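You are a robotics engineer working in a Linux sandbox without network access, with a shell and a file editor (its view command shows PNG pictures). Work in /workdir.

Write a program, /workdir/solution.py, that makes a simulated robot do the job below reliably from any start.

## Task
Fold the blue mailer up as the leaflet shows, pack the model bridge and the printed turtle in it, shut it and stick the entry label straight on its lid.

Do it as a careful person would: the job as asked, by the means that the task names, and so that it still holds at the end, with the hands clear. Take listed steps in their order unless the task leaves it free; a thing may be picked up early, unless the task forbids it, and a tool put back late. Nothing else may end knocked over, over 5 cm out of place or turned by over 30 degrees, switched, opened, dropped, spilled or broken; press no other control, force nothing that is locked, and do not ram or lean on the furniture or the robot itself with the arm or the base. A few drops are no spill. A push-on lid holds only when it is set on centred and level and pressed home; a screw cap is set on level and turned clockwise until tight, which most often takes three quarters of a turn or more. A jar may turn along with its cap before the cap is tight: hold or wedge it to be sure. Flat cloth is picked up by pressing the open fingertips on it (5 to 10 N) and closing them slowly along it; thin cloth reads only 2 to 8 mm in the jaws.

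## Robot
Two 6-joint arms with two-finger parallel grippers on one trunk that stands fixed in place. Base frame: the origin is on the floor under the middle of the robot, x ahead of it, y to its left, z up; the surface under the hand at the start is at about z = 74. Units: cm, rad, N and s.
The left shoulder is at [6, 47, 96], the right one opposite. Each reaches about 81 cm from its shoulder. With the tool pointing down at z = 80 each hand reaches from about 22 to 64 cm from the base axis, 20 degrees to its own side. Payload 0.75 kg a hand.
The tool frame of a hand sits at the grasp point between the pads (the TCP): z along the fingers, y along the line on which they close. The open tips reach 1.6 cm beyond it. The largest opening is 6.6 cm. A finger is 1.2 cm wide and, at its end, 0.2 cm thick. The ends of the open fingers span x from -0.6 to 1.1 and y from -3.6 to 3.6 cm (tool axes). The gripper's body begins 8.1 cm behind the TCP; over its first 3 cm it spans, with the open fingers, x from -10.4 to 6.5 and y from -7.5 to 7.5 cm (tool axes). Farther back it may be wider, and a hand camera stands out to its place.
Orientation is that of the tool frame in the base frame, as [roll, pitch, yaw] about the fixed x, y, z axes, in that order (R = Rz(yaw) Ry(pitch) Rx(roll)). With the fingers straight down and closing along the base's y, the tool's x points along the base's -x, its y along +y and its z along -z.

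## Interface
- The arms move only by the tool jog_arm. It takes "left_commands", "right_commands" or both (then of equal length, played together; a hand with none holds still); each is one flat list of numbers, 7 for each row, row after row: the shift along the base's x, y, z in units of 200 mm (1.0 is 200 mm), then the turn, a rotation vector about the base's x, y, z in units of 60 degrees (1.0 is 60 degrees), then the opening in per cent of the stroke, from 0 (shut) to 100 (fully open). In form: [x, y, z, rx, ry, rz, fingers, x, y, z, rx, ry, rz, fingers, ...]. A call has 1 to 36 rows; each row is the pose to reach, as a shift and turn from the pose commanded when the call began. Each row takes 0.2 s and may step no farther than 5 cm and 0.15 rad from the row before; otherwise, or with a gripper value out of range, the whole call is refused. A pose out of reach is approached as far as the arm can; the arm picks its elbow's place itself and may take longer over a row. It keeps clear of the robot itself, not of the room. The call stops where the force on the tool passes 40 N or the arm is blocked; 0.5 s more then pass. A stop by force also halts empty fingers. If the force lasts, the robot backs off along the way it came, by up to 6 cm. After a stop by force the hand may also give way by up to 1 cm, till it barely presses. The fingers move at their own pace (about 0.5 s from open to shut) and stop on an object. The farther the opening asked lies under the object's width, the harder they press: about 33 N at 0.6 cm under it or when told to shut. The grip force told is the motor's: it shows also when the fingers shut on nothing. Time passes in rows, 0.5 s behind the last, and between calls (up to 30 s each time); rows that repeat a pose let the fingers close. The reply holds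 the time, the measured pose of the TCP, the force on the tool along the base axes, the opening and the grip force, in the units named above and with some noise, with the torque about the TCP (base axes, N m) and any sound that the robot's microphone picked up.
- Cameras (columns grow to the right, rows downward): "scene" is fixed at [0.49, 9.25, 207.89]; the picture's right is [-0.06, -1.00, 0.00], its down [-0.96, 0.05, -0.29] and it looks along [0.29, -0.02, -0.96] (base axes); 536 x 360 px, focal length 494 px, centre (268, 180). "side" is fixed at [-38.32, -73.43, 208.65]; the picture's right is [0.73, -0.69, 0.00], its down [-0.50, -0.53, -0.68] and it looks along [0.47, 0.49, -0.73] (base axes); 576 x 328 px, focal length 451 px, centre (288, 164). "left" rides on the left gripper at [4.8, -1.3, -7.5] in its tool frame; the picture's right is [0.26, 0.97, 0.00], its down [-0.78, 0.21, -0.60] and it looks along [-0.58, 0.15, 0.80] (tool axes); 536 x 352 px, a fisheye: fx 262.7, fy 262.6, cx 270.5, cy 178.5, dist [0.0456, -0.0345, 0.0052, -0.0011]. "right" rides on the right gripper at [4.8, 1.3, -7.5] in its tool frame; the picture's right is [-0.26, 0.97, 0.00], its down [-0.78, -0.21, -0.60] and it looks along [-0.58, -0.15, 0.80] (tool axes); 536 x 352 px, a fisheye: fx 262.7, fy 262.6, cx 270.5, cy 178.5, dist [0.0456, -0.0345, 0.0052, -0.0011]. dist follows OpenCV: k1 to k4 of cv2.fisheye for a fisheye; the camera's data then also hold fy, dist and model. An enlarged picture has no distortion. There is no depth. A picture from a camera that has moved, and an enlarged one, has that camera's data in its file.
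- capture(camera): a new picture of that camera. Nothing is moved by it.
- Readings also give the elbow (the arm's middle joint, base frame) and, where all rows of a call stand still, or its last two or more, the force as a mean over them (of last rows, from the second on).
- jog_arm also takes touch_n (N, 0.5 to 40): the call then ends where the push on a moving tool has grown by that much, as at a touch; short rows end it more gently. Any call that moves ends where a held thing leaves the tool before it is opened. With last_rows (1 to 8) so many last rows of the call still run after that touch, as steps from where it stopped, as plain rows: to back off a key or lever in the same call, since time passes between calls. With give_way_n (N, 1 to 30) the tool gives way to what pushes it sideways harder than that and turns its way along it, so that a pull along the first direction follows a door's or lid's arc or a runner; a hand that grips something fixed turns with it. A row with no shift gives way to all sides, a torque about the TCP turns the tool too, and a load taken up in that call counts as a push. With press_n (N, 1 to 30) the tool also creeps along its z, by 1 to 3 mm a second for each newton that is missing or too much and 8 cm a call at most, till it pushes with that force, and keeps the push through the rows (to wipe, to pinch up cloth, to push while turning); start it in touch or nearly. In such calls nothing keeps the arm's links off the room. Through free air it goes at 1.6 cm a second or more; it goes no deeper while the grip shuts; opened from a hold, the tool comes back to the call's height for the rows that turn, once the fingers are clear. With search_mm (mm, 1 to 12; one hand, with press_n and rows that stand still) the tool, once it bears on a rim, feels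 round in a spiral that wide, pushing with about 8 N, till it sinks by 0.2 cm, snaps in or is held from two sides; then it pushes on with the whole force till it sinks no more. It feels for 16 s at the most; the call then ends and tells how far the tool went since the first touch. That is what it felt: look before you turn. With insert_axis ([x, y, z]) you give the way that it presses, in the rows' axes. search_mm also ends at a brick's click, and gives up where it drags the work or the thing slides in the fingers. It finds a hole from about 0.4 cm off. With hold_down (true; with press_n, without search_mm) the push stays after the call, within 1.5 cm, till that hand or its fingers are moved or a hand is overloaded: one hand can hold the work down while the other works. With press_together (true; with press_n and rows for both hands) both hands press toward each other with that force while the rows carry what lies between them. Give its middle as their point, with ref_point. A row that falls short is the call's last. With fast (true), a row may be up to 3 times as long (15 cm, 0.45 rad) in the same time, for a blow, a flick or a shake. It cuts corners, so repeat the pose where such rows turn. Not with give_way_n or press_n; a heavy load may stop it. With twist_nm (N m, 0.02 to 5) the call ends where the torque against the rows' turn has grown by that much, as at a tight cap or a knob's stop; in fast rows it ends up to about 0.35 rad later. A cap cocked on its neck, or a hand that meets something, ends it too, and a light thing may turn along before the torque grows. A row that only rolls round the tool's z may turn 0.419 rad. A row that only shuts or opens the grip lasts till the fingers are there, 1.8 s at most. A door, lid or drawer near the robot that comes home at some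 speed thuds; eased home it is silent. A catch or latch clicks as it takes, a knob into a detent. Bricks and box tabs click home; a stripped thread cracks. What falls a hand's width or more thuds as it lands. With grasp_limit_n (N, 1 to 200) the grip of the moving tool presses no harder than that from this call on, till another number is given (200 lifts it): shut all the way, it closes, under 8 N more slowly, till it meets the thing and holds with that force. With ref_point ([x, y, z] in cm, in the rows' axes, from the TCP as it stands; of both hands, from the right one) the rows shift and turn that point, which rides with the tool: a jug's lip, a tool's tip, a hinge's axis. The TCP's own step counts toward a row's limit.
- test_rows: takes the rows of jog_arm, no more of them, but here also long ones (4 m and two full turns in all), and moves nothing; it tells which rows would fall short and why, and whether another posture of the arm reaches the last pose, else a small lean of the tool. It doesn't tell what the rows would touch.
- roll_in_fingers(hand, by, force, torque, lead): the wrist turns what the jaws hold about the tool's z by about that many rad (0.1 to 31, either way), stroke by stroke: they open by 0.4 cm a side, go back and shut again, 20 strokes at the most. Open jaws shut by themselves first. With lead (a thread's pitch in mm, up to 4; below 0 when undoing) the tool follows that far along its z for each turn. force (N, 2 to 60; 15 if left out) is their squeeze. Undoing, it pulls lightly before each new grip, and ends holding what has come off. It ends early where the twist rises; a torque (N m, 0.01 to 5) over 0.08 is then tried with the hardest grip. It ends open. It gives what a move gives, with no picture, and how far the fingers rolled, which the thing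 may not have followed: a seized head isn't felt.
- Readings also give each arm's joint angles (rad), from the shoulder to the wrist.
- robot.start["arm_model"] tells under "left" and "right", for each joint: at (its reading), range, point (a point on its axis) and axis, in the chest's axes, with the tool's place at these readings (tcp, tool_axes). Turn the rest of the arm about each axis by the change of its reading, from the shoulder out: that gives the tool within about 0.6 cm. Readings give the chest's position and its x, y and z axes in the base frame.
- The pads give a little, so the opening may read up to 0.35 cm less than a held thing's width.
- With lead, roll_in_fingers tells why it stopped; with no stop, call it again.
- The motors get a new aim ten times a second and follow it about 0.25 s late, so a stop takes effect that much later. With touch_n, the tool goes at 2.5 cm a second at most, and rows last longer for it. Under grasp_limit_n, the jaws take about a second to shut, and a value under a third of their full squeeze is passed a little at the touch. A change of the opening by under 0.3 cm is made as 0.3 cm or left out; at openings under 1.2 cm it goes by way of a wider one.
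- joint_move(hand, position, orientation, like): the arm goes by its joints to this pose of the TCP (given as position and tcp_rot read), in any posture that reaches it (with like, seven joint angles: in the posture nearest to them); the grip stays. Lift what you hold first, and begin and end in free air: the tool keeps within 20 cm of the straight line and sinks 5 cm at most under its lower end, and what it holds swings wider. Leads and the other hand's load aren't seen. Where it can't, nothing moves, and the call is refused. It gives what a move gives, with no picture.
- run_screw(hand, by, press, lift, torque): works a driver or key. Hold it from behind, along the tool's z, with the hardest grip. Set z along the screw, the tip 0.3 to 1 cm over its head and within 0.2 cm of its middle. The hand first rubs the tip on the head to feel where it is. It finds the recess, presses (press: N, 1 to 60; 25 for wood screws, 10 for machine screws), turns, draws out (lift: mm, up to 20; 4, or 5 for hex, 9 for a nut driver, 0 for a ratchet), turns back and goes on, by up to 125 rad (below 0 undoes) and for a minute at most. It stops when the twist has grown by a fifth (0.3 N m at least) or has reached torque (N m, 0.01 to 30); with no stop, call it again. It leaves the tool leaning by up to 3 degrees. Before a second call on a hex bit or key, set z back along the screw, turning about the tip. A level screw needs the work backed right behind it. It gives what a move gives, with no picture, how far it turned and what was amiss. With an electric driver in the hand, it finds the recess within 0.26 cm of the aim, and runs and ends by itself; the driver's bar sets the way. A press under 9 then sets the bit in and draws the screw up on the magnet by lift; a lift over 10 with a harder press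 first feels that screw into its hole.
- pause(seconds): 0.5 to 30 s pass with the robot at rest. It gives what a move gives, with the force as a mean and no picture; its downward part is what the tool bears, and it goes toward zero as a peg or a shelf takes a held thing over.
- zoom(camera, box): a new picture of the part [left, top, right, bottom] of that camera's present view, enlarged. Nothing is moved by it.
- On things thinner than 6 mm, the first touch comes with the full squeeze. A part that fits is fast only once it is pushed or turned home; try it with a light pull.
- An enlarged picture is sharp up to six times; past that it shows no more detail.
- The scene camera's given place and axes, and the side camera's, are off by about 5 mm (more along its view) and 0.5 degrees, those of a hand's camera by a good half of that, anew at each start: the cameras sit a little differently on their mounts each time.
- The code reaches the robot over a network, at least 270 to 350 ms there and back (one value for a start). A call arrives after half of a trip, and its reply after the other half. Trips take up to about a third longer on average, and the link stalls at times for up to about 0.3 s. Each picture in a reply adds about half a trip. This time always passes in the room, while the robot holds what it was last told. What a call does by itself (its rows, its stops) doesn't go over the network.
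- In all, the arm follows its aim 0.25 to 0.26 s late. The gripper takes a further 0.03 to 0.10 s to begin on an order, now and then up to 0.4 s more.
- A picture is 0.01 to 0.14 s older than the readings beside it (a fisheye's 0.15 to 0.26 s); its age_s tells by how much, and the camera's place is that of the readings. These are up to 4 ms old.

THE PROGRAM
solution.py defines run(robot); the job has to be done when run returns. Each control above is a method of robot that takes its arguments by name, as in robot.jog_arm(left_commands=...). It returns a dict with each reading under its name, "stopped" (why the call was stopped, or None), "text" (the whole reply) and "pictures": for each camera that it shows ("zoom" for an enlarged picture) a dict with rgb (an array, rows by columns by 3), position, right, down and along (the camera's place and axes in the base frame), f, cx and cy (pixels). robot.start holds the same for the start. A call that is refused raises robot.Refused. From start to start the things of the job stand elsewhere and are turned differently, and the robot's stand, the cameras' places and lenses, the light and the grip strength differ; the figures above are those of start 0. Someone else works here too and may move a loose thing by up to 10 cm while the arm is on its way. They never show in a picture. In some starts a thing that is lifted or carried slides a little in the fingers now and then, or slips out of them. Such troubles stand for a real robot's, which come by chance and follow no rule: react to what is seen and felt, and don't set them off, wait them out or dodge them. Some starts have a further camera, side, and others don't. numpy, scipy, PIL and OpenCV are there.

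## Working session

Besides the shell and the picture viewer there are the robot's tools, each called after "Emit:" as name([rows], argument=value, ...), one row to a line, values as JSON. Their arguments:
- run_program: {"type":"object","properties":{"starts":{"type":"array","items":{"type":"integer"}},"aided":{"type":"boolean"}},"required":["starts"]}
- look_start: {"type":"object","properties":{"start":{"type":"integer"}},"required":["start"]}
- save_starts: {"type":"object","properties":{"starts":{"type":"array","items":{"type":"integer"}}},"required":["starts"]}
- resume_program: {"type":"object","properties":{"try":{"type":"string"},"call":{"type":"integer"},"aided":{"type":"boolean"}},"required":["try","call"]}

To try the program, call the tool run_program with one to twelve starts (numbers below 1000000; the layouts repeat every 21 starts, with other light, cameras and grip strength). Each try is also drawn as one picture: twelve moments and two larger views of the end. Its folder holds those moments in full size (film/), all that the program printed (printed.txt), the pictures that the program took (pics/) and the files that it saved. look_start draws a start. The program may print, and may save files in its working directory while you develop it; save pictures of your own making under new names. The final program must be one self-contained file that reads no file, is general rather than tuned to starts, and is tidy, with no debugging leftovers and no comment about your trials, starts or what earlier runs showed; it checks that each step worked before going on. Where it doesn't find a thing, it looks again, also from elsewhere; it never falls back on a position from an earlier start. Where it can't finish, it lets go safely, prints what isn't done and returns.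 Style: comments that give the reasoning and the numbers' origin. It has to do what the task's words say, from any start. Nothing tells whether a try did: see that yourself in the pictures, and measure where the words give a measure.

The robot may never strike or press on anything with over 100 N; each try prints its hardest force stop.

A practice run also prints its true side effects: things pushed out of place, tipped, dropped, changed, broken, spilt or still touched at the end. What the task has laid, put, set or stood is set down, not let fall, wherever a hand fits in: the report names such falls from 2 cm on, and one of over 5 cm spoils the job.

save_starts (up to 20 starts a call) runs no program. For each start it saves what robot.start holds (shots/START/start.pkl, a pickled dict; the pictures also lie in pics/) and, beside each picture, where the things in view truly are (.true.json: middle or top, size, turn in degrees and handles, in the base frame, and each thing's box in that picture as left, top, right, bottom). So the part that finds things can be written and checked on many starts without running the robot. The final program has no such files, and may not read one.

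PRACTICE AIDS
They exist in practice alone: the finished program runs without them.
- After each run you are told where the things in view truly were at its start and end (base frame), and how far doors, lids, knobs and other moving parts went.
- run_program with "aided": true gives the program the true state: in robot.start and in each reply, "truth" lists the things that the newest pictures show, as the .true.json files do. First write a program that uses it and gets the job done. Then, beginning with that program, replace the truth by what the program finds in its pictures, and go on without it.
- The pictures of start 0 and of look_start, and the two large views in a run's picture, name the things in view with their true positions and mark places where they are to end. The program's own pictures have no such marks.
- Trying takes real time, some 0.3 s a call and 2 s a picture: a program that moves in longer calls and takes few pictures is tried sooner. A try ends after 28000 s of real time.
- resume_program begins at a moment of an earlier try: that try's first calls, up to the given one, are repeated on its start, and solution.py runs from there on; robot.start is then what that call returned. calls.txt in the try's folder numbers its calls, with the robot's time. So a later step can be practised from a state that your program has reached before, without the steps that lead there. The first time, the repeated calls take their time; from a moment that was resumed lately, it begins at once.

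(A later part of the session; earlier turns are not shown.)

```bash
cd /workdir && cat src/55_bench.py
```

```text
# ---------------------------------------------------------------- the bench

# From where each hand looks at the blank to learn its own errors: fingertips, camera's azimuth, tilt, bank.
# They span the postures of the folds, and are high enough for errors of 3 cm.
LOOKS = [(11, 0, 17, 0, 0, 0), (10, 6, 12, 40, 5, 25), (17, 0, 12, 0, 25, 0), (16, -4, 12, -20, 30, 20),
         (6, -2, 12, 0, -12, 15), (7, -8, 14, -50, 0, 0), (3, -9, 15, -90, 0, 0), (11, -8, 12, -90, 0, -32),
         (7, -6, 12, -115, -15, -20)]


class Bench:
    """What lies where on the table, and the ways in which the hands look, travel and shift things."""

    def __init__(self, robot):
        self.robot = robot
        self.rig = Rig(robot)
        self.cameras = {name: Camera(self.rig, name, robot.start["pictures"][name]) for name in ("scene", *HANDS)}
        self.room = PLATFORM
        self.table = self.leaflet = self.label = self.mailer = None
        self.toys = {}                    # name: frame, of those that lie on the table
        self.locked = set()               # creases that cannot move any more
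        self.holds = {}                   # hand: the mailer's frame when it took hold of it
        self.label_held = False           # by the right hand

    # ---- looking

    def view(self, name, middle=None, size=None):
        """A new picture: of `size` cm round a point, or else of all that the camera sees well."""
        camera = self.cameras[name]
        half = camera.size / 2 * (0.85 if name in HANDS else 1, 1)
        centre = camera.size / 2
        if middle is not None:
            half = np.minimum(half, half / half[1] * size / 2 / camera.grain(middle))
            centre = np.clip(camera.pixels(middle), half, camera.size - half)
        box = [int(n) for n in (*centre - half, *centre + half)]
        return View(self.rig, name, self.robot.zoom(camera=name, box=box)["pictures"]["zoom"])

    def search(self, what, find, *first):
        """Find a thing: in the view given, in the scene with the hands out of the way, then from each free hand."""
        def views():
            yield from first
            self.park()
            yield self.view("scene")
            for hand, (x, y) in itertools.product(set(HANDS) - set(self.holds), ((36, 35), (45, 15))):
                self.travel({hand: Pose((x, -SIDE[hand] * y, TABLE_Z + 25), axes(-90 * SIDE[hand], -20), OPEN)})
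                yield self.view(hand)

        for view in views():
            found = find(view)
            if found is not None:
                return found
        raise Trouble(f"the {what} is nowhere to be seen")

    def survey(self):
        """Find everything, and learn the arms' and cameras' errors from the flat blank."""
        self.park()
        view = self.view("scene")
        table = self.search("table", find_table, view)
        self.table = ConvexHull(table)
        self.leaflet = self.search("leaflet", lambda view: find_leaflet(view, table), view)
        self.look_at_label(view)
        for _ in range(3):
            flat = Mailer(on_table(35, 0, 0))
            self.mailer = self.search("blank", lambda view: find_mailer(view, flat, range(-180, 180, 3)))
            middle = self.mailer.frame(5 * V)
            views = [self.view("scene", middle, 50)]
            above = Frame(np.clip(middle, (33, -8, 0), (40, 8, TABLE_Z)), rz(-90))
            for hand in HANDS:
                for look in LOOKS:
                    pose = Move(Pose(look[:3], axes(*look[3:]), OPEN)).paths(hand)[hand][0].placed(above)
                    if self.rig[hand].ease(pose.tool)[1] > 0.5:
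                        self.travel({hand: pose}, exactly=False)
                        views.append(self.view(hand))
                self.park()
            blank, miss = calibrate(self.rig, views, self.mailer.frame)
            self.mailer = Mailer(blank)
            self.look()
            if miss < 1.0 and apart(blank, self.mailer.frame) < 0.3:
                self.look_at_label(self.view("scene", self.label.p, 30))
                return
        raise Trouble("the cameras do not agree on where the blank lies")

    def look_at_label(self, view):
        self.label = self.search("label", find_label, view)
        under_label = block((-3, 3), (-3.5, 3.5), (-6, 0))
        self.room = Shape([*PLATFORM.parts, self.leaflet, self.label(FEEDER), self.label(under_label)])

    def views_of(self, mailer):
        """Pictures of the mailer from above, and from the hands that are near it."""
        corners = np.vstack(list(mailer.slabs.values()))
        views = [self.view("scene", (corners.min(0) + corners.max(0)) / 2, np.ptp(corners, axis=0).max() + 6)]
        views += [self.view(hand) for hand in HANDS if np.linalg.norm(self.rig[hand].pose.p - mailer.frame.p) < 35]
        for view in views if "lid" in self.locked else ():
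            view.hide((mailer.frame @ LABEL_ON_LID)(block((-3.5, 3.5), (-3.8, 3.5), [0])))
        return views

    def look(self, expected=None):
        """Bring the model of the mailer up to date; `expected` names the creases that were just worked on.

        A right model agrees with the picture by 0.94 or more.
        """
        def best_with(guess, views):
            fit = fit_mailer(views, guess, loose, doubts)
            fits[fit] = agreement(views[0], fit)
            self.mailer = max(fits, key=fits.get)
            return fits[self.mailer]

        def folded(share):
            return before.folded({name: (1 - share) * before.folds[name] + share * expected[name] for name in expected})

        expected, before, fits, turns = expected or {}, self.mailer, {}, range(-60, 61, 3)
        guess = folded(1)
        loose = [name for name in guess.showing
                 if name in expected or abs(guess.folds[name]) > 4 and name not in self.locked]
        doubts = {name: (int(min(angle, before.folds[name])) - 20, int(max(angle, before.folds[name])) + 25)
                  for name, angle in expected.items() if name in loose}
        views = self.views_of(guess)
        best = best_with(guess, views)
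        if best < 0.94 and expected:                  # the fold may have failed altogether
            best = best_with(before, views)
        if best < 0.9:                                # or half way, and the mailer may have been moved
            scene = self.view("scene")
            for share in (0, 0.35, 0.7, 1) if expected else [1]:
                found = find_mailer(scene, folded(share), turns)
                if found:
                    best = best_with(found, self.views_of(found))
        if best < 0.7:
            found = self.search("mailer", lambda view: find_mailer(view, guess, turns))
            if best_with(found, self.views_of(found)) < 0.6:
                self.mailer = before
                raise Trouble("the mailer does not look as it should")

    def look_at_toys(self):
        view = self.view("scene")
        for toy in TOYS:
            place = find_toy(view, toy)
            if place and not self.in_box(place.p):
                self.toys[toy.name] = place

    def in_box(self, point):
        return np.all(np.abs(self.mailer.frame.inv()((*point[:2], TABLE_Z))[:2]) < (HALF_U - 1, HALF_V))

    def on_table(self, points):
        """How far inside the table's edge a set of points lies, or each of several sets."""
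        return -(points[..., :2] @ self.table.equations[:, :2].T + self.table.equations[:, 2]).max(axis=(-2, -1))

    # ---- moving the hands

    def shapes(self, but=None, folds=None):
        """All that a hand has to keep clear of."""
        toys = [self.toys[toy.name](toy.bulk) for toy in TOYS if toy.name in self.toys and toy is not but]
        mailer = self.mailer.folded(folds) if folds else self.mailer
        return [Shape(self.room.parts + toys)] + ([mailer.shape] if mailer else [])

    def travel(self, goals, exactly=True, folds=None):
        """Take hands through free air to poses in the base frame; `folds` are what the other hand holds folded."""
        for leg in Traffic(self.rig, self.shapes(folds=folds)).legs(goals, self.holds or folds):
            if not self.rig.move(leg, step=2.5, swing=True, rest=1, free=True):
                raise Trouble("a hand was stopped on its way")
        for _ in range(3 * exactly):
            if not any(self.rig[hand].doubt > 0.25 and np.linalg.norm(self.rig[hand].pose.p - goal.p) > 0.4
                       for hand, goal in goals.items()):
                break
            self.rig.move(goals, rest=1, free=True)

    def park(self, hands=HANDS):
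        goals = {hand: parked(hand).opened(self.rig[hand].gap) for hand in hands
                 if hand not in self.holds and np.linalg.norm(self.rig[hand].target.p - parked(hand).p) > 5}
        if goals:
            self.travel(goals, exactly=False)

    def placed(self, worker, move, frame=None):
        """A move in the base frame. A hand that holds the mailer stays where it took hold."""
        return {hand: [pose.placed(self.holds.get(hand) or frame or self.mailer.frame) for pose in poses]
                for hand, poses in move.paths(worker).items()}

    def starts(self, worker, move):
        return {hand: poses[0] for hand, poses in self.placed(worker, move).items()}

    def approach(self, worker, move):
        """Go to where a fold begins, and look once more from there. Returns whether the fold can go ahead."""
        frame, goals = self.mailer.frame, self.starts(worker, move)
        self.travel(goals)
        self.look()
        return apart(frame, self.mailer.frame) < 1.0 and all(np.linalg.norm(self.rig[hand].pose.p - goal.p) < 1.5
                                                             for hand, goal in goals.items())

    def come_to(self, worker, move):
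        """The same, but the hands follow a mailer that is moved meanwhile."""
        if not any(self.approach(worker, move) for _ in range(3)):
            raise Trouble("the mailer does not lie still")

    def perform(self, worker, moves, frame=None):
        """Make moves; one that is stopped well short of its end is taken up once more from where it has got to."""
        for move in moves:
            paths = self.placed(worker, move, frame)
            for _ in range(2):
                through = self.rig.move(paths, **move.options)
                misses = {hand: [self.rig[hand].miss(pose) for pose in poses] for hand, poses in paths.items()}
                if through or all(own[-1] < 3 for own in misses.values()):
                    break
                paths = {hand: poses[np.argmin(misses[hand]):] for hand, poses in paths.items()}
            else:
                raise Trouble("a hand was stopped in the midst of a fold")

    def take_hold(self, hand):
        """Have this hand grip the front wall and press the mailer down by it."""
        if hand in self.holds:
            return
        grips = [Stage(worker, grip_front_wall(), self.mailer.folds) for worker in (OTHER[hand], hand)]
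        if margin(self, grips[:1], self.mailer.frame) < 0.2 < margin(self, grips[1:], self.mailer.frame):
            self.take_hold(OTHER[hand])               # it is out of this hand's reach and has to be handed over
            self.slide(OTHER[hand], best_place(self, grips))
        self.let_go()
        first, *rest = grip_front_wall()
        self.travel({OTHER[hand]: standing_by(OTHER[hand])}, exactly=False)
        self.come_to(OTHER[hand], first)
        self.perform(OTHER[hand], rest)
        if self.rig[hand].miss(self.rig[hand].target) > 1.2:
            self.perform(OTHER[hand], release_front_wall())
            raise Trouble("the hand does not get down onto the front wall")
        self.holds[hand] = self.mailer.frame
        self.mailer = self.mailer.folded({"front wall": 90})
        self.look()

    def let_go(self):
        for hand in list(self.holds):
            self.perform(OTHER[hand], release_front_wall())
            del self.holds[hand]

    def stand_back(self):
        """Get the hands clear after a step has been broken off; only the label stays in the fingers."""
        for hand, arm in self.rig.arms.items():
            if arm.laden:
                self.rig.move({hand: arm.target.raised(TABLE_Z + 0.5 - arm.target.p[2])}, touch_n=15)
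                arm.laden = False
                self.rig.move({hand: arm.pose.opened(arm.read_gap + 0.8)}, rest=2)
            if hand in self.holds or hand == "right" and self.label_held:
                continue
            if arm.gap < 1:                           # wide enough for a folded wall to lose its spring
                self.rig.move({hand: arm.pose.opened(min(arm.read_gap + 3.5, OPEN))}, rest=2, grasp_limit_n=200)
            if self.mailer and self.mailer.shape.distance(arm.pose.p[None]) < 4:
                self.draw_back(hand)
        self.park()                                   # before letting go, lest a finger take the mailer along
        self.let_go()
        self.park()

    def draw_back(self, hand):
        """Draw a hand back along its fingers, which frees them however the card lies round them."""
        traffic = Traffic(self.rig, [self.room])
        for pose in map(self.rig[hand].target.backed, (7, 5, 3)):
            with contextlib.suppress(OutOfReach):
                if traffic.is_free(traffic.start, {hand: [pose]}, least=0.5):
                    self.rig.move({hand: pose})
                    return

    # ---- moving things

    def bring(self, stage, later=(), holder=None):
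        """Have the mailer lie where a stage has room, and if it can be the `later` ones too."""
        stages = [stage] + ([Stage(OTHER[holder], grip_front_wall())] if holder else [])
        for least in (0.9, 0.4, 0.1, 0.1):
            stay = margin(self, stages, self.mailer.frame) > least
            goal = self.mailer.frame if stay else best_place(self, [*stages, *later])
            if later and not stay and margin(self, [*stages, *later], goal) < 1.5:
                goal = best_place(self, stages)
            stay = apart(goal, self.mailer.frame) < 0.4
            frames = [] if stay else route(self, goal, holder)
            outline = lowest(self.mailer.frame.inv()(self.mailer.shape.points), 2.0)
            self.clear_toys(np.vstack([goal(stage.points) for stage in stages] + [frame(outline) for frame in frames]))
            if holder:
                self.take_hold(holder)
            if stay:
                return
            if holder:
                self.slide(holder, goal)
            else:
                self.drag(goal)
        if margin(self, stages, self.mailer.frame) < -0.4:
            raise Trouble("there is no room on the table for the next fold")

    def drag(self, goal):
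        """Press the fingertips of both hands on the card and slide it to `goal`, stroke by stroke."""
        for _ in range(16):
            frame, frames = self.mailer.frame, route(self, goal)
            tracks = stroke(self, frames)
            self.travel({hand: track[0].raised(2) for hand, track in tracks.items()})
            self.look()
            if apart(frame, self.mailer.frame) > 1.0:
                continue
            self.rig.move({hand: [track[0].raised(0), track[0].pushing(-DRAG_PRESS * UP)]
                           for hand, track in tracks.items()})
            through = self.rig.move(tracks, step=0.6, rest=2)
            self.rig.move({hand: self.rig[hand].pose.raised(3) for hand in HANDS})
            self.mailer = Mailer(frames[len(tracks["left"]) - 1] if through else frame, self.mailer.folds)
            self.look()
            if len(tracks["left"]) >= len(frames) - 1:
                return

    def slide(self, hand, goal):
        """Move the mailer by its front wall."""
        self.travel({OTHER[hand]: standing_by(OTHER[hand])}, exactly=False)
        hold = self.mailer.frame.inv() @ self.holds[hand]
        # Raised, for only a press that begins with a way down overcomes the joints' friction afterwards.
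        grip = FRONT_GRIP.raised(0.25).of(hand)
        self.rig.move({hand: [grip.placed(frame @ hold) for frame in route(self, goal, hand)]}, step=1.5, rest=2)
        self.holds[hand] = goal @ hold
        self.perform(OTHER[hand], [Move(hold=FRONT_GRIP)])
        self.mailer = Mailer(goal, self.mailer.folds)
        self.look()

    def clear_toys(self, points):
        """Set a toy aside if the card or a hand is going to come near it."""
        self.look_at_toys()
        for toy in TOYS:
            if toy.name in self.toys and nearest(points, self.toys[toy.name](toy.bulk)) < 2.5:
                self.set_aside(toy, points)

    def set_aside(self, toy, points):
        """Take a toy to the far left, clear of `points` and in the middle of the left arm's reach."""
        def worth(spot):
            return min(nearest(points, spot), 8) + min(spot[0, 1], 46) - 0.2 * abs(spot[0, 0] - 46)

        self.let_go()
        self.park(["right"])
        others = np.vstack([self.mailer.shape.points] + [self.toys[name].p for name in self.toys if name != toy.name])
        spots = [spot for spot in block(range(30, 57, 2), range(20, 53, 2), [TABLE_Z])[:, None]
                 if self.on_table(spot) > 6 and self.room.distance(spot) > 10 and nearest(others, spot) > 9]
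        if not spots:
            raise Trouble(f"there is no room to set the {toy.name} aside")
        (x, y, _), = max(spots, key=worth)
        self.carry(toy, lambda: [on_table(x, y, yaw) for yaw in (0, 180, 30, 210, -30, 150)], skews=range(-45, 46, 15))

    def grip_for(self, toy, places, skews=(0,)):
        """The left hand's best grip across a toy and the best of `places` to set it down at, if there are any.

        A skewed grip reaches more, but leaves the toy turned in the fingers.
        """
        def spare(pose):
            poses = [pose.raised(height) for height in (0, 4, 8)]
            angles, ease = arm.ease(stacked([pose.tool for pose in poses]))
            if ease.min() < -0.3:
                return -9
            return min(1.5, ease.min() + 0.3, *(leeway(arm, pose) - 0.4 for pose in poses),
                       *(clearance(arm, q, pose.gap, shape) + 0.8 for q in angles for shape in shapes))

        def cost(skew, tilt):
            return 0.025 * (abs(skew) + abs(tilt))

        arm, shapes, score, best = self.rig["left"], self.shapes(but=toy), -np.inf, None
        leans = sorted(itertools.product(skews, (-36, -24, -12, 0, 12, 24, 36, 44, 52)), key=lambda lean: cost(*lean))
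        for (skew, tilt), turn in itertools.product(leans, (0, 180)):
            if 1.5 - cost(skew, tilt) <= score:
                break
            grip = Pose((0, 0, 0.45), axes(turn + skew, tilt), min(toy.width + 2.2 + abs(skew) / 25, OPEN))
            taking = spare(grip.placed(self.toys[toy.name]))
            for place in places if taking > 0 else ():
                least = min(taking, spare(grip.opened(toy.width).placed(place)))
                if least > 0 and least - cost(skew, tilt) > score:
                    score, best = least - cost(skew, tilt), (grip, place)
        return best

    def carry(self, toy, places, skews=(0,)):
        """Take a toy from the table and set it down at one of the frames that `places` gives."""
        hand, arm = "left", self.rig["left"]
        for _ in range(4):
            self.toys[toy.name] = self.search(toy.name, lambda view: find_toy(view, toy), self.view("scene"))
            choices = places()
            grip, place = self.grip_for(toy, choices, skews) or (None, None)
            if not grip:
                raise Trouble(f"the hand cannot get at the {toy.name}")
            self.travel({hand: grip.placed(self.toys[toy.name]).raised(3)})
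            lying = find_toy(self.view(hand), toy) or find_toy(self.view("scene"), toy)
            if not lying or np.linalg.norm(lying.p - self.toys[toy.name].p) > 1.5:
                self.park([hand])
                continue
            planned = self.toys[toy.name]
            take = grip.placed(Frame(lying.p, rz(wrap(lying.yaw - planned.yaw, 180)) @ planned.R))
            self.rig.move({hand: [take.raised(2), take]}, rest=1)
            self.rig.move({hand: take.opened(0)}, rest=4, grasp_limit_n=20)
            arm.laden = True
            del self.toys[toy.name]
            try:
                if not self.rig.move({hand: take.opened(0).raised(2)}) or arm.read_gap < toy.width - 1.5:
                    raise Trouble(f"the {toy.name} is not in the fingers")
                height = 7.5 if self.in_box(place.p) else 2.5
                self.travel({hand: grip.placed(place).opened(0).raised(height)})
                put = grip.placed(places()[choices.index(place)]).opened(0)
                self.rig.move({hand: [put.raised(height), put]}, rest=2)
            except Trouble as trouble:
                if arm.read_gap > 1:
                    raise
                print(f"Once more: {trouble}.")
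                arm.laden = False
                self.park([hand])
                continue
            arm.laden = False
            self.rig.move({hand: put.opened(arm.read_gap + 0.8)}, rest=2)
            self.rig.move({hand: put.opened(arm.gap).raised(height + 0.5)}, grasp_limit_n=200)
            if not self.in_box(place.p):
                self.toys[toy.name] = place
            return
        raise Trouble(f"the {toy.name} could not be carried")
```

```bash
cd /workdir && cat src/60_job.py
```

```text
# ---------------------------------------------------------------- the job

class Job(Bench):
    """The leaflet's steps. Each is looked at afterwards, and made again if it has not worked.

    The angles expected are those to which the creases spring back; those asked for are what the next step needs.
    """

    label_way = None                      # from which side and how steeply the hand takes the label

    def angle(self, *creases):
        return sum(self.mailer.folds[name] for name in creases)

    def stage(self, worker, moves, folds=None):
        return Stage(worker, moves, {**self.mailer.folds, **(folds or {})})

    def until(self, done, step, failure, tries=3):
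        """Make a step until it is seen to be done."""
        for _ in range(tries):
            if done():
                return
            try:
                step()
            except Trouble as trouble:
                print(f"Once more: {trouble}.")
                self.stand_back()
                self.look()
        if not done():
            raise Trouble(failure)

    def fold(self, worker, skill, expected, later=(), held=False):
        """Make room for a fold, make it, and see what came of it."""
        for _ in range(3):
            self.bring(self.stage(worker, skill()), later, OTHER[worker] if held else None)
            if self.approach(worker, skill()[0]):
                self.perform(worker, skill()[1:])
                self.look(expected)
                return
        raise Trouble("the mailer does not lie still")

    def better_hand(self, *skills):
        """The hand that has more room to work with."""
        def room(hand):
            stages = [self.stage(hand, skill()) for skill in skills]
            return min(1.5, *(margin(self, [stage], best_place(self, [stage])) for stage in stages))

        return max(HANDS, key=room)

    def back_wall(self):
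        def swing():
            self.until(lambda: self.angle(wing) > 13,
                       lambda: self.fold(hand, lift_wing, {wing: 24}, [self.stage(hand, raise_back_wall())]),
                       "the lid's wing does not come off the table", 4)
            self.fold(hand, lambda: raise_back_wall(self.angle(wing)),
                      {"back wall": 88, "lid": -52, "front wall": 15, wing: 20,
                       "left back ear": -45, "right back ear": -45})

        hand = self.better_hand(lift_wing, raise_back_wall)
        wing = hand + " lid wing"
        self.until(lambda: self.angle("back wall") > 70, swing, "the back wall does not stay up")

    def front_wall(self):
        hand = self.better_hand(raise_front_wall)
        raised = {"front wall": 85, "left front ear": -12, "right front ear": -12}
        self.until(lambda: self.angle("front wall") > 60, lambda: self.fold(hand, raise_front_wall, raised),
                   "the front wall does not stay up")

    def ears(self, hand):
        later = [self.stage(hand, skill()) for skill in (fold_front_ear, lift_side, raise_side, roll_side, lock_side)]
        for skill, ear in ((fold_back_ear, hand + " back ear"), (fold_front_ear, hand + " front ear")):
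            self.until(lambda: self.angle(ear) > 72, lambda: self.fold(hand, skill, {ear: 88}, later, True),
                       f"the {ear} does not stay in")

    def side_wall(self, hand):
        def roll():
            self.until(lambda: self.angle(outer, top, inner) > 13,
                       lambda: self.fold(hand, lift_side, {inner: 20}, [raising, rolling], True),
                       f"the {hand} side flap does not come off the table", 4)
            self.until(lambda: self.angle(outer) > 30,
                       lambda: self.fold(hand, raise_side, {outer: 45}, [rolling], True),
                       f"the {hand} side wall does not stay up")
            first, *rest = roll_side(self.angle(outer), self.angle(top, inner))
            self.bring(self.stage(hand, [first, *rest, *righting, *lock_side()]), holder=OTHER[hand])
            if self.approach(hand, first):
                self.perform(hand, rest)
                if not 0.5 < self.rig[hand].read_gap < 1.6:
                    self.perform(hand, release_side())
                    raise Trouble(f"the {hand} side wall is not in the fingers")
                self.let_go()
                for first, *rest in filter(None, (righting, lock_side())):
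                    self.travel(self.starts(hand, first), exactly=False, folds=home)
                    self.perform(hand, rest)
                self.perform(hand, release_side())
                self.look({**home, "back wall": 89})

        outer, top, inner = home = {f"{hand} {part}": 90 for part in ("outer wall", "wall top", "inner wall")}
        righting = [] if self.locked else right_back_wall()
        raising = self.stage(hand, raise_side())
        rolling = self.stage(hand, roll_side() + righting + lock_side(), {outer: 45})
        clicks = self.rig.clicks
        # From above, the inner wall is blue on blue; the click is the surer sign.
        self.until(lambda: self.angle(outer) > 75 and (self.rig.clicks > clicks or self.angle(top, inner) > 150),
                   roll, f"the {hand} side wall springs open", 4)
        self.until(lambda: self.rig.clicks > clicks, lambda: self.fold(hand, press_ridge, {}, held=True),
                   f"the {hand} side wall's tab does not click")
        self.lock(home)

    def lock(self, folds):
        """From now on these creases cannot move."""
        self.mailer = self.mailer.folded(folds)
        self.locked |= set(folds)

    def pack(self, toy):
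        def places():
            self.look()
            return [self.mailer.frame @ toy.place @ Frame(R=rz(turn)) for turn in (0, 180)]

        def packed():
            self.park()
            middle, area = toy_patch(self.view("scene", self.mailer.frame.p, 25), toy)
            return area > 4 and self.in_box(middle)

        def put_in():
            self.toys[toy.name] = self.search(toy.name, lambda view: find_toy(view, toy))
            if not self.grip_for(toy, places()):
                self.set_aside(toy, self.mailer.shape.points)
                self.park()
            self.carry(toy, places)

        self.let_go()
        self.until(packed, put_in, f"the {toy.name} is not in the box")

    def wing(self, hand):
        name, folding = hand + " lid wing", self.stage(hand, fold_wing(self.angle("lid")))
        self.until(lambda: self.angle(name) > 9,
                   lambda: self.fold(hand, lambda: crease_wing(self.angle("lid")), {name: 20}, [folding], True),
                   f"the {name} does not take a crease")
        self.until(lambda: self.angle(name) > 82,
                   lambda: self.fold(hand, lambda: fold_wing(self.angle("lid")),
                                     {name: 91, "lid": self.angle("lid") - 5}, held=True),
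                   f"the {name} does not stay in")

    def tuck(self):
        creased = {"tuck flap": 60, "lid": -45}
        self.until(lambda: self.angle("tuck flap") > 42,
                   lambda: self.fold("right", lambda: crease_tuck(self.angle("lid")), creased, held=True),
                   "the tuck flap does not take a crease")

    def plan_label(self):
        """Choose the way to take the label; one that the box has already been placed for is not changed lightly."""
        def worth(way):
            stage = Stage("right", take_label(*way))
            points = self.label(stage.points)
            spare = min(1.2, stage.ease(self.rig, self.label), room.distance(points) - 0.4, points.min(0)[2] - TABLE_Z,
                        leeway(self.rig["right"], stage.nearest["right"].placed(self.label)))
            return spare - 0.02 * way[1] - 0.005 * abs(way[0] - 45) + 0.3 * (way == self.label_way)

        self.look_at_label(self.view("scene", self.label.p, 30))
        room = Shape([*PLATFORM.parts, self.leaflet])
        self.label_way = max(itertools.product((-20, 0, 20, 45, 60), range(17, 66, 8)), key=worth)

    def labelling(self, before=()):
        """The stage for laying the label, which also leaves the hand room to take it from the feeder."""
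        moves = [*before, *(move.within(LABEL_ON_LID) for move in lay_label(self.label_way[0]) + rub_label())]
        return Stage("right", moves, self.mailer.folds, self.label(Stage("right", take_label(*self.label_way)).points))

    def lid(self):
        def shut():
            if self.angle("lid") < -30:               # else its wing is in the way of a hold on the front wall
                self.park()
                self.plan_label()
                shutting = hold_rim() + shut_lid(self.angle("lid"))
                stage = self.labelling(shutting)
                if margin(self, [stage], best_place(self, [stage])) < 0.7:    # then the shut box is moved once more
                    stage = self.stage("right", shutting)
                self.bring(stage, holder="left")
                self.let_go()
                self.look()
            if self.approach("right", Move(shut_lid(self.angle("lid"))[0].work, hold_rim()[0].hold)):
                self.perform("right", hold_rim() + shut_lid(self.angle("lid"))[1:])
                self.park(["right"])                  # the left hand stays to look: from above, a lid ajar seems shut
                self.look({"lid": 91, "tuck flap": 88})

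        self.until(lambda: self.angle("lid") > 84, shut, "the lid does not stay shut")
        self.lock({"lid": 91})

    def label_on_lid(self):
        self.park()
        self.look()
        place = self.mailer.frame @ LABEL_ON_LID
        return label_in(self.view("scene", place.p, 18), place)

    def stick_label(self):
        def take():
            self.plan_label()
            if margin(self, [self.labelling()], self.mailer.frame) < 0:
                self.bring(self.labelling())
                self.park()
                self.look()
            first, *rest = take_label(*self.label_way)
            self.travel({"right": first.work[0].placed(self.label)})
            self.perform("right", rest, self.label)
            self.label_held = True

        def lay():
            if not self.label_held:
                take()
            side = self.label_way[0]
            unhidden = self.mailer
            self.come_to("right", lay_label(side)[0].within(LABEL_ON_LID))
            if apart(unhidden.frame, self.mailer.frame) < 0.8:        # then the look without hands was the truer one
                self.mailer = unhidden
            held = self.rig["right"].pose.tool @ label_grip(side, 0).tool.inv()
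            slip = label_in(self.view("scene", held.p, 18), held)
            self.label_held = False
            if not slip:
                raise Trouble("the label is not in the fingers")
            if apart(slip, Frame()) < 1.6:            # picture and grip each err by about 1.5 degrees
                slip = Frame(R=rz(slip.yaw / 2))
            self.perform("right", lay_label(side, slip)[1:], self.mailer.frame @ LABEL_ON_LID)

        self.until(self.label_on_lid, lay, "the label is not on the lid")
        lying = LABEL_ON_LID @ (self.label_on_lid() or Frame())
        first, *rest = (move.within(lying) for move in rub_label())
        self.come_to("right", first)
        self.perform("right", rest)
        stuck = self.label_on_lid()
        if not stuck or abs(stuck.yaw) > 6:
            raise Trouble("the label does not lie straight on the lid")

    def make_room_to_pack(self):
        self.lock({"front wall": 90, "back wall": 90})
        down = [Pose(toy.place.p + z * UP, axes(turn), toy.width)
                for toy, turn in zip(TOYS, (-90, 180)) for z in (0.5, 8)]
        self.bring(self.stage("left", [Move([pose.mirrored() for pose in down])]), holder="right")

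    def steps(self):
        return [("find everything", self.survey),
                ("fold the back wall up", self.back_wall),
                ("fold the front wall up", self.front_wall),
                *((f"fold the {hand} ears in", functools.partial(self.ears, hand)) for hand in HANDS),
                *((f"fold the {hand} side wall", functools.partial(self.side_wall, hand)) for hand in HANDS[::-1]),
                ("bring the box within reach", self.make_room_to_pack),
                *((f"pack the {toy.name}", functools.partial(self.pack, toy)) for toy in TOYS),
                ("fold the lid's left wing", functools.partial(self.wing, "left")),
                ("crease the tuck flap", self.tuck),
                ("fold the lid's right wing", functools.partial(self.wing, "right")),
                ("shut the lid", self.lid),
                ("stick the label on", self.stick_label)]


def run(robot):
    job = Job(robot)
    steps = job.steps()
    try:
        while steps:
            steps[0][1]()
            del steps[0]
    except Exception as trouble:                      # whatever has gone wrong, the hands have to let go
        print(f"Stopped, because {trouble}. Not done: {'; '.join(name for name, _ in steps)}.")
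        with contextlib.suppress(Trouble, robot.Refused):
            job.stand_back()
    else:
        print("The mailer is folded, packed, shut and labelled.")
```

```bash
cd /workdir && cat src/40_fold.py
```

```text
# ---------------------------------------------------------------- folding
# A fold is a list of moves in the mailer frame for a working and a holding hand. All
# poses are written for the right hand at the right end, and mirrored for the left hand.
# A crease keeps 0.57 of its fold beyond the first 10 degrees, and 0.65 if it is held
# there for a while. So what has to stand by itself is folded to about 150 degrees.
# Fingertips follow the panels' arcs; the hands lean so as to clear the card, the table and
# each other. A wall's crease takes 0.45 N m, and a holding hand presses hard enough for the
# table's friction to bear that.

DWELL = 45                                # rows (9 s) in which a crease takes all the set it will


class Move:
    """Poses for the working hand, the holding hand or both, with options for Rig.move."""

    def __init__(self, work=(), hold=(), **options):
        self.work, self.hold = ([p] if isinstance(p, Pose) else list(p) for p in (work, hold))
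        self.options = options

    def within(self, frame):
        """The same move of the right hand and its helper, made in a frame that the mailer's places."""
        return Move([pose.placed(frame) for pose in self.work],
                    [pose.mirrored().placed(frame).mirrored() for pose in self.hold], **self.options)

    def paths(self, worker):
        return {hand: [pose.of(hand) for pose in poses]
                for hand, poses in ((worker, self.work), (OTHER[worker], self.hold)) if poses}


def outside(folds, panel, u, v):
    """A point of a panel's outer face and the face's normal, with the creases at `folds`."""
    place = Mailer(Frame(), folds).panel(panel)
    return place((u, v, 0)), -place.R[:, 2]


def against(point, normal, R, depth, force):
    """Shut fingers that bear on a face with their flank, `depth` behind their ends."""
    half_sizes = np.array([0.6 + 0.4 * depth, 0.2 + 0.44 * depth])
    middle = point + normal * (half_sizes @ np.abs(normal @ R[:, :2]))
    return Pose(middle + depth * R[:, 2], R, force=-force * normal)


def lift_edge(crease, end, v, hold):
    """Crease a flap that lies flat, so that its edge stays about 2 cm off the table.

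    No finger gets under the card. So one pushes the edge toward the crease, three times
    as hard as the crease resists, and takes it up by friction. A fresh crease resists
    most at 13 degrees, and a third less once it has given.
    """
    def edge(angle, out=0.0, push=0.0):
        turn, moment = ry(-angle), np.interp(angle, [0, 16, 26], [0, 22, 12]) * bool(push)
        return Pose(turn @ U * (end - crease + out) + (crease, v, 0.1), axes(-90, 5, -9), 3.5, U,
                    turn @ (-push, 0, moment / (end - crease)))

    return [Move(edge(0, 0.9).raised(2.2)),
            Move([edge(0, 0.9), edge(0).pushing((-2, 0, -3))], step=0.5),
            Move([edge(0).pushing((-10, 0, -4))] + [edge(a, 0, min(10 + a / 2, 18)) for a in range(4, 43, 4)],
                 hold.pushing(hold.force - 10 * U), step=0.55, rest=DWELL // 3),
            Move([edge(30, -0.2, 8), edge(22), edge(20, 2.3)], hold),
            Move(edge(20, 2.3).shifted((4, 0.5, 0)), step=2)]      # from here its camera sees the flap's slope


def lift_wing():
    hold = Pose((4, 15.7, 0.6), axes(0, 30), 2, force=-25 * UP)
    first, *rest = lift_edge(WING_U, WING_END, 15.7, hold)
    return [Move(first.work, hold.raised(2)), Move(hold=[hold.raised(0), hold], step=0.5), *rest,
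            Move(hold=hold.raised(2))]


def raise_back_wall(start=20):
    """Grip the lid by its wing and swing the back wall over, with the lid leaning back.

    The lid has to be bent back to pass the holding hand, and that also keeps it out of the
    way later. First the whole blank is tipped up about the front wall, which creases that.
    `start` is how far the wing stands off the table.
    """
    def grip(back=0, lid=0, tip=0, wing=None, u=8.9, gap=0.0, push=0.0):
        wing = np.interp(tip + back + lid, [0, 40, 90], [45, 30, 5]) if wing is None else wing
        place = (Frame((0, -HALF_V, 0), rx(tip)) @ Frame((0, HALF_V, 0))
                 @ Mailer(Frame(), {"back wall": back, "lid": lid, "right lid wing": wing}).panel("right lid wing"))
        return Pose(place((u, 15.2 + 0.21 * (u - 8.9), CARD / 2)), place.R @ axes(-90, -12, -90), gap,
                    force=rx(back) @ (0, -3 * bool(push), push))

    def under(wing, u):
        return Pose(grip(wing=wing, u=u).p - 0.15 * UP, grip(wing=48).R, 3.0, U)

    front = Pose((0, -6.4, 0.5), axes(70, 10), 3)
    floor = Pose((0, -2.6, 0.5), axes(0, 0, 12))
    low = max(start - 22, 4)
    over = [(85, -70, 9), (95, -55, 9), (110, -55, 9), (125, -65, 10), (140, -80, 14), (152, -92, 22), (165, -102, 24)]
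    tipping = [Move(under(low, 14.2).raised(2.5), front.raised(2)),
               Move([under(*at) for at in ((low, 14.2), (low + 2, 11.0), (max(low, 28), 10.6), (46, 10.6), (46, 8.9))],
                    [front, front.pushing(-27 * UP)], step=0.7),
               Move(grip(), step=0.4, rest=3, grasp_limit_n=200),
               Move([grip(tip=a) for a in range(5, 51, 5)], step=1.5),
               Move([grip(tip=a) for a in range(45, 19, -5)], step=2)]
    swinging = [Move([grip(20, tip=10), grip(25)], [front.shifted((0, -1.5, 4)), floor.raised(4)], swing=True),
                Move(hold=[floor, floor.pushing(-28 * UP)], step=0.7),
                Move([grip(a, push=3) for a in range(40, 81, 10)] + [grip(80, -a, push=12) for a in range(15, 91, 15)]),
                Move([grip(back, lid, push=force) for back, lid, force in over], rest=DWELL),
                Move([grip(140, -80), grip(120, -68), grip(106, -60), grip(106, -60, wing=20)]),
                Move(grip(106, -60, wing=20, gap=6)),
                Move(grip(106, -60, wing=20, u=15, gap=6)),
                Move(hold=floor.raised(3))]
    # With its lid lifted the blank needs less room behind, and is drawn away from the robot's platform.
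    return tipping + [move.within(Frame(1.5 * V)) for move in swinging]


def raise_front_wall():
    """Get a finger under the creased front wall and push it over as far as its ears let it.

    Both hands work at the holder's end, since it finds no room between the two walls.
    """
    def push(angle, force=0.0, reach=4.5):
        point, normal = outside({"front wall": angle}, "front wall", -6.7, -HALF_V - reach)
        R = axes(0, np.interp(angle, [20, 90], [25, 36]), np.interp(angle, [40, 90], [22, 14]))
        return Pose(point, R, 2.6, -V, -force * normal)

    hold = Pose((10, 2.2, 0.5), ry(36) @ axes(-50))
    return [Move(push(3, reach=6.5).raised(4), hold.raised(3)),
            Move(push(3, reach=6.5), [hold, hold.pushing(-28 * UP)], step=0.8),
            Move([push(8, reach=4.7)] + [push(a, min(a / 4, 4 + a / 20)) for a in range(20, 141, 10)],
                 step=0.8, rest=DWELL),
            Move([push(a) for a in range(125, 70, -15)] + [push(70).raised(4)]),
            Move(hold=hold.backed(4), step=2)]


FRONT_GRIP = Pose((2.5, -HALF_V, 3.4), axes(0, 42), force=-22 * UP)


def grip_front_wall():
    """The best hold on the box: it also keeps the front wall upright."""
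    above = FRONT_GRIP.opened(4).shifted(-0.5 * V)
    return [Move(hold=above.raised(5)),
            Move(hold=[above, FRONT_GRIP.opened(0)], rest=3, grasp_limit_n=200),
            Move(hold=FRONT_GRIP)]


def release_front_wall():
    """The hand stops pressing before it opens, or it would shoot down the wall."""
    return [Move(hold=FRONT_GRIP.opened(0), rest=1),
            Move(hold=[FRONT_GRIP.opened(4), FRONT_GRIP.opened(4).raised(5)], step=1.5)]


def pinch_over(crease, inward, reach, last, rest):
    """Push a flap round an upright crease until it nearly lies on its panel.

    From 40 degrees on, the other finger stays behind that panel and backs it.
    """
    def push(angle, force=0.0):
        along, normal = cosd(angle) * U + sind(angle) * inward, sind(angle) * U - cosd(angle) * inward
        R = axes(0, np.interp(angle, [0, 120], [34, 28]))
        point = reach * along + CARD / 2 * normal + U * np.clip(2 * sind(angle), 0, 1) + R[:, 2]
        point -= 0.65 * np.clip(3 * cosd(angle), 0, 1) * inward
        return Pose(crease + point, R, (0.65 + point @ inward) * (angle > 40), inward,
                    -force * normal * [1, angle < 90, 1])

    start = push(-20).shifted(0.6 * U)
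    return [Move(start.shifted(3.5 * U)),
            Move([start] + [push(a, 4) for a in (*range(0, 121, 20), 135, 148, last)], step=0.8, rest=rest),
            Move([push(a) for a in (140, 115, 90, 70)] + [push(70).shifted((2, 0, 6))], step=1.5)]


def fold_front_ear():
    return pinch_over((EAR_U, -HALF_V, 3.1), V, 3.1, 160, DWELL // 5)


def fold_back_ear():
    """Push the back ear round. Its wall's fold has bent it back by 40 degrees, under the lid's wing.

    The wall must not be pushed back, or the ear's corner will be in the side wall's way. So the
    hand leans by more than the 24 degrees of the fingers' flanks, and only their ends touch, low down.
    """
    def push(angle, force=0.0):
        point, normal = outside({"back wall": 90, "right back ear": angle}, "right back ear", EAR_U + 3.3, 5.9)
        R = axes(np.interp(angle, [90, 140], [0, -42]), np.interp(angle, [0, 100], [44, 31]))
        return against(point, normal, R, 0.4, force)

    behind = Pose((10.6, 10, 1.2), push(0).R)
    return [Move(behind.shifted(4.5 * U)),
            Move([behind] + [push(a, 4) for a in (*range(0, 121, 20), 135, 155)], step=0.8, rest=DWELL // 2),
            Move([push(a) for a in (140, 115, 90, 70)] + [push(70).shifted((4, 1, 3))], step=1.5)]


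def lift_side():
    return lift_edge(TOP_U, INNER_END, -2.6, FRONT_GRIP)


def side_point(outer, roll, u):
    """On the inner wall; its own crease gives way first, the wall top's only round the ears."""
    top = np.interp(roll, [0, 110, 180], [0, 15, 90])
    folds = {"right outer wall": outer, "right wall top": top, "right inner wall": roll - top}
    return outside(folds, "right inner wall", u, np.interp(roll, [40, 120], [0, 0.7]))


def raise_side():
    """Get a finger under the creased side flap and stand the outer wall up."""
    def push(outer, roll, force=0.0, u=19.1):
        point, normal = side_point(outer, roll, u)
        return Pose(point, axes(-90, 5, -np.interp(outer + roll, [30, 60, 130], [30, 26, 15])), 3.5, U, -force * normal)

    return [Move(push(0, 4, u=22.5).raised(3)),
            Move([push(0, 4, u=22.5), push(0, 4, u=22), push(0, 6, u=19.4), push(0, 12, u=19.2)]),
            Move([push(0, 30, 3)] + [push(a, 38, 3) for a in range(10, 91, 10)]),
            Move([push(a, 30) for a in (75, 60, 45, 35)] + [push(35, 30).raised(6)], step=1.5)]


SIDE_GRIP = Pose((8.5, 1.7, 3.0), axes(-90, -3))


def roll_side(risen=45, rolled=0):
    """Roll the inner wall over the ears with one finger, while the other backs the outer wall.

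    Its tab has to be forced over the floor for the last 20 degrees, so the squeeze is made low down.
    `risen` and `rolled` are how far the outer wall and the rest of the flap stand folded.
    """
    def push(outer, roll, force=0.0):
        point, normal = side_point(outer, roll, np.interp(roll, [105, 150], [18.8, 20.4]))
        back = np.interp(roll, [30, 60, 90, 150], [12, 10.5, 9.6, 9.1]) if outer == 90 else point[0] + 5
        R = axes(-90, 5, -np.interp(outer + roll, [90, 150, 200, 245], [25, 12, 10, 0]))
        return Pose(point + normal * np.interp(outer + roll, [90, 140], [0.4, 0.1]), R, back - point[0], -U,
                    -force * normal * [roll < 90, 0, 1])

    first = np.clip(rolled, 30, 110)
    if rolled < 80:
        start = push(risen - 15, first - 5)
        above, rising = start.shifted((4.5, 0, 6)), [start] + [push(a, first, 3) for a in np.linspace(risen, 90, 4)]
    else:                                             # it has sprung open; then only the outer finger can stand it up
        hinge = Frame((HALF_U, 0, CARD / 2))
        rising = [push(90, first).placed(hinge @ Frame(R=ry(a)) @ hinge.inv()) for a in np.linspace(90 - risen, -3, 5)]
        start = rising[0].shifted(1.5 * U)
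        above, rising = start.raised(5), [start] + rising
    squeeze = Pose((8.5, 0.7, 0.8), axes(-90, 5))
    return [Move(above),
            Move(rising),
            Move([push(90, a, 5) for a in range(45, 166, 15) if a > first], step=0.5),
            Move([squeeze.opened(1), squeeze], step=0.3, rest=5, grasp_limit_n=200),
            Move([squeeze.opened(1.6), SIDE_GRIP.opened(1.6), SIDE_GRIP], rest=4, grasp_limit_n=8)]


def right_back_wall():
    """Pull the back wall upright by its far ear: while it leans, the corner of its near ear props the rolled wall."""
    grip = Pose((EAR_U, 1.9, 2.4), axes(-90, 0, -6))
    upright = grip.shifted((0, -0.4, -0.9))
    return [Move(hold=grip.opened(4).raised(5.5)),
            Move(hold=[grip.opened(4), grip], rest=5, grasp_limit_n=10),
            Move(hold=upright.pushing(-4 * UP), step=0.3, rest=3),
            Move(hold=upright.opened(4), rest=2, grasp_limit_n=200),
            Move(hold=[upright.opened(4).raised(6.5), upright.opened(4).shifted((4, -2, 6.5))])]


def lock_side():
    """Press the ridge of the rolled wall while the other hand eases its grip, so that the tab drops into its slot.

    In the grip, the tab stands just beyond the slot; unloaded, it would spring back over it.
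    A fingertip's corner would pierce the ridge, so the tips stand out by 1 cm and a finger's edge presses.
    """
    ridge = Pose((-10.3, -1.9, 6.3), rz(-45) @ ry(62) @ axes(-105))
    away = ridge.shifted((9, -3, 4))
    return [Move(hold=away),
            Move(hold=ridge.raised(1), step=2, rest=2, free=True),
            Move(hold=[ridge.raised(0.3), ridge.pushing(-16 * UP), ridge.pushing(-34 * UP)], rest=2),
            Move(SIDE_GRIP.opened(1.5), rest=3),
            Move(hold=[ridge.pushing(-force * UP) for force in (28, 24, 20, 16, 12, 8, 34)], rest=2),
            Move(SIDE_GRIP, rest=3),
            Move(hold=ridge.raised(1), rest=2),
            Move(hold=away, step=2)]


def release_side():
    return [Move(SIDE_GRIP.opened(4), rest=2, grasp_limit_n=200), Move(SIDE_GRIP.opened(4).shifted((0, -2, 6)))]


def press_ridge():
    """Press home a rolled wall whose tab has only begun to enter its slot, with the edges of both fingers."""
    ridge = against(np.array([8.2, -1, 6.1]), UP, axes(0, 67), 1.2, 32)
    return [Move(ridge.raised(2)), Move([ridge.raised(0.3), ridge], step=0.5, rest=4), Move(ridge.raised(3))]


def wing_crease(lid):
    """A frame whose z axis is the wing's crease and whose y axis points out of the lid's outer face."""
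    return Frame((WING_U, HALF_V, WALL + CARD / 2), rx(lid))


def crease_wing(lid):
    """Turn a wing in the grip; pushed, its fresh crease would hold and the lid give way."""
    def grip(angle, gap=0.0, reach=1.4):
        return Pose((reach, 0, 4.5), axes(0, 70), gap).placed(wing_crease(lid) @ Frame(R=rz(-angle)))

    return [Move(grip(0, 4.5, 7)),
            Move([grip(0, 4.5), grip(0, 1.5), grip(0)], rest=3, grasp_limit_n=200),
            Move([grip(a) for a in range(12, 49, 12)], rest=DWELL // 3),
            Move([grip(24), grip(22, 3), grip(22, 3, 7.5)])]


def fold_wing(lid):
    """Push a creased wing round from the side, while the lid still leans back and is clear of the holding hand.

    The lid gives by some 20 degrees, and then comes to bear on the other finger.
    """
    def push(angle, force=0.0):
        turn = rz(-angle)
        point = turn @ (3.7, CARD / 2, 4.2)
        return Pose(point, axes(0, 70), (0.65 - point[1]) * (angle > 50), -V,
                    turn @ V * -force * [1, angle < 90, 1]).placed(wing_crease(lid))

    return [Move(push(-24).shifted(3.5 * U)),
            Move([push(-24)] + [push(a, 4) for a in (*range(0, 121, 20), 135, 148, 156)], step=0.8, rest=DWELL),
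            Move([push(a) for a in (140, 115, 90, 70)] + [push(70).shifted(3 * U)], step=1.5)]


def crease_tuck(lid):
    """Turn the tuck flap over in the grip, as a wing is."""
    def grip(tuck, gap=0.0, u=3.5):
        place = Mailer(Frame(), {"back wall": 90, "lid": lid, "tuck flap": tuck}).panel("tuck flap")
        return Pose(place((u, 20.4, CARD / 2)), place.R @ rx(-90) @ axes(180, -68), gap)

    return [Move(grip(0, 5, 9.5)),
            Move([grip(0, 5), grip(0, 1.5), grip(0)], rest=3, grasp_limit_n=200),
            Move([grip(a) for a in range(10, 116, 15)], rest=DWELL),
            Move([grip(90), grip(66), grip(61, 3), grip(61, 3).backed(7)])]


RIM_PRESS = Pose((8.28, 1.5, 6.2), ry(72) @ axes(-90), force=-13 * UP)


def hold_rim():
    """Press a side wall just outside the wing's way; held at a corner the box would turn, and further forward tip over.

    11 N hold it against the lid's crease, and from 19 N on a fingertip can pierce the ridge.
    """
    return [Move(hold=RIM_PRESS.raised(1.2)), Move(hold=[RIM_PRESS.raised(0.3), RIM_PRESS], step=0.6)]


def shut_lid(start, u=-2.0, tilt=20):
    """Pinch the tuck flap under the lid, one finger on each, and lead it in behind the front wall.

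    The flap only folds under the fingertip while the lid is being pushed shut and resists.
    It passes the wall at 106 degrees or more, but must not be folded much further,
    for its spring is what keeps the lid shut.
    """
    def fetch(lid):
        ridge = outside({"back wall": 90, "lid": lid}, "lid", u, TUCK_V)[0]
        R = rx(np.interp(lid, [-10, 25], [0, -22])) @ axes(0, tilt)
        # Once the crease resists in full, the finger slides down the lid; sliding up, it would tip the box over.
        # More than 2 cm below the ridge, it would leave the flap's end caught between the jaws.
        below = np.interp(lid, [-50, -30, 22, 30], [1.8, 0.75, 1.0, 1.3])
        force = (0, -3, np.interp(lid, [-35, -15], [0, -3]))
        return Pose(ridge - rx(max(lid, 0)) @ UP * below, R, OPEN, V, force)

    def pinch(lid, tuck, lean, slack=0.0):
        folds = {"back wall": 90, "lid": lid, "tuck flap": tuck}
        on_flap = outside(folds, "tuck flap", u, TUCK_V + 4.2)[0]
        on_lid, normal = outside(folds, "lid", u, TUCK_V)
        gap = (on_lid - on_flap) @ normal / (rx(lean) @ V @ normal)
        force = (0, np.interp(tuck, [60, 98, 120], [0, 4, 2]), -3)
        return Pose(on_flap, rx(lean) @ axes(0, tilt), min(gap + slack, OPEN), -V, force)

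    def press(v, z, lean=0, gap=4.8, force=0):
        return Pose((u, v, z), rx(lean) @ axes(0, tilt), gap, V, -force * UP)

    return [Move(fetch(start).shifted((8, 2, 5.5))),
            Move([fetch(start).shifted((0, 2, z)) for z in (5.5, 0)] + [fetch(a) for a in np.linspace(start, 30, 9)]),
            Move([pinch(31, 54, -22), pinch(37, 66, -15, 0.7), pinch(43, 82, -5, 0.7), pinch(47, 98, 5, 0.3)],
                 step=0.5),
            Move([pinch(48, 120, 18)], step=0.4),
            Move([pinch(56, 120, 25), pinch(64, 118, 30)], step=0.5),
            Move([press(0.4, 7.9, 11, 4.4, 8), press(0.2, 7.5, 0, 5.5, 8), press(-1.5, 6.3, force=8)], step=0.4),
            Move([press(-1.5, 7.6), press(-3.3, 7.6), press(-3.3, 6.1, force=10)], rest=DWELL // 3),
            Move(hold=[RIM_PRESS.raised(0.3), RIM_PRESS.raised(1).backed(3)]),
            Move(press(-3.3, 13))]
```

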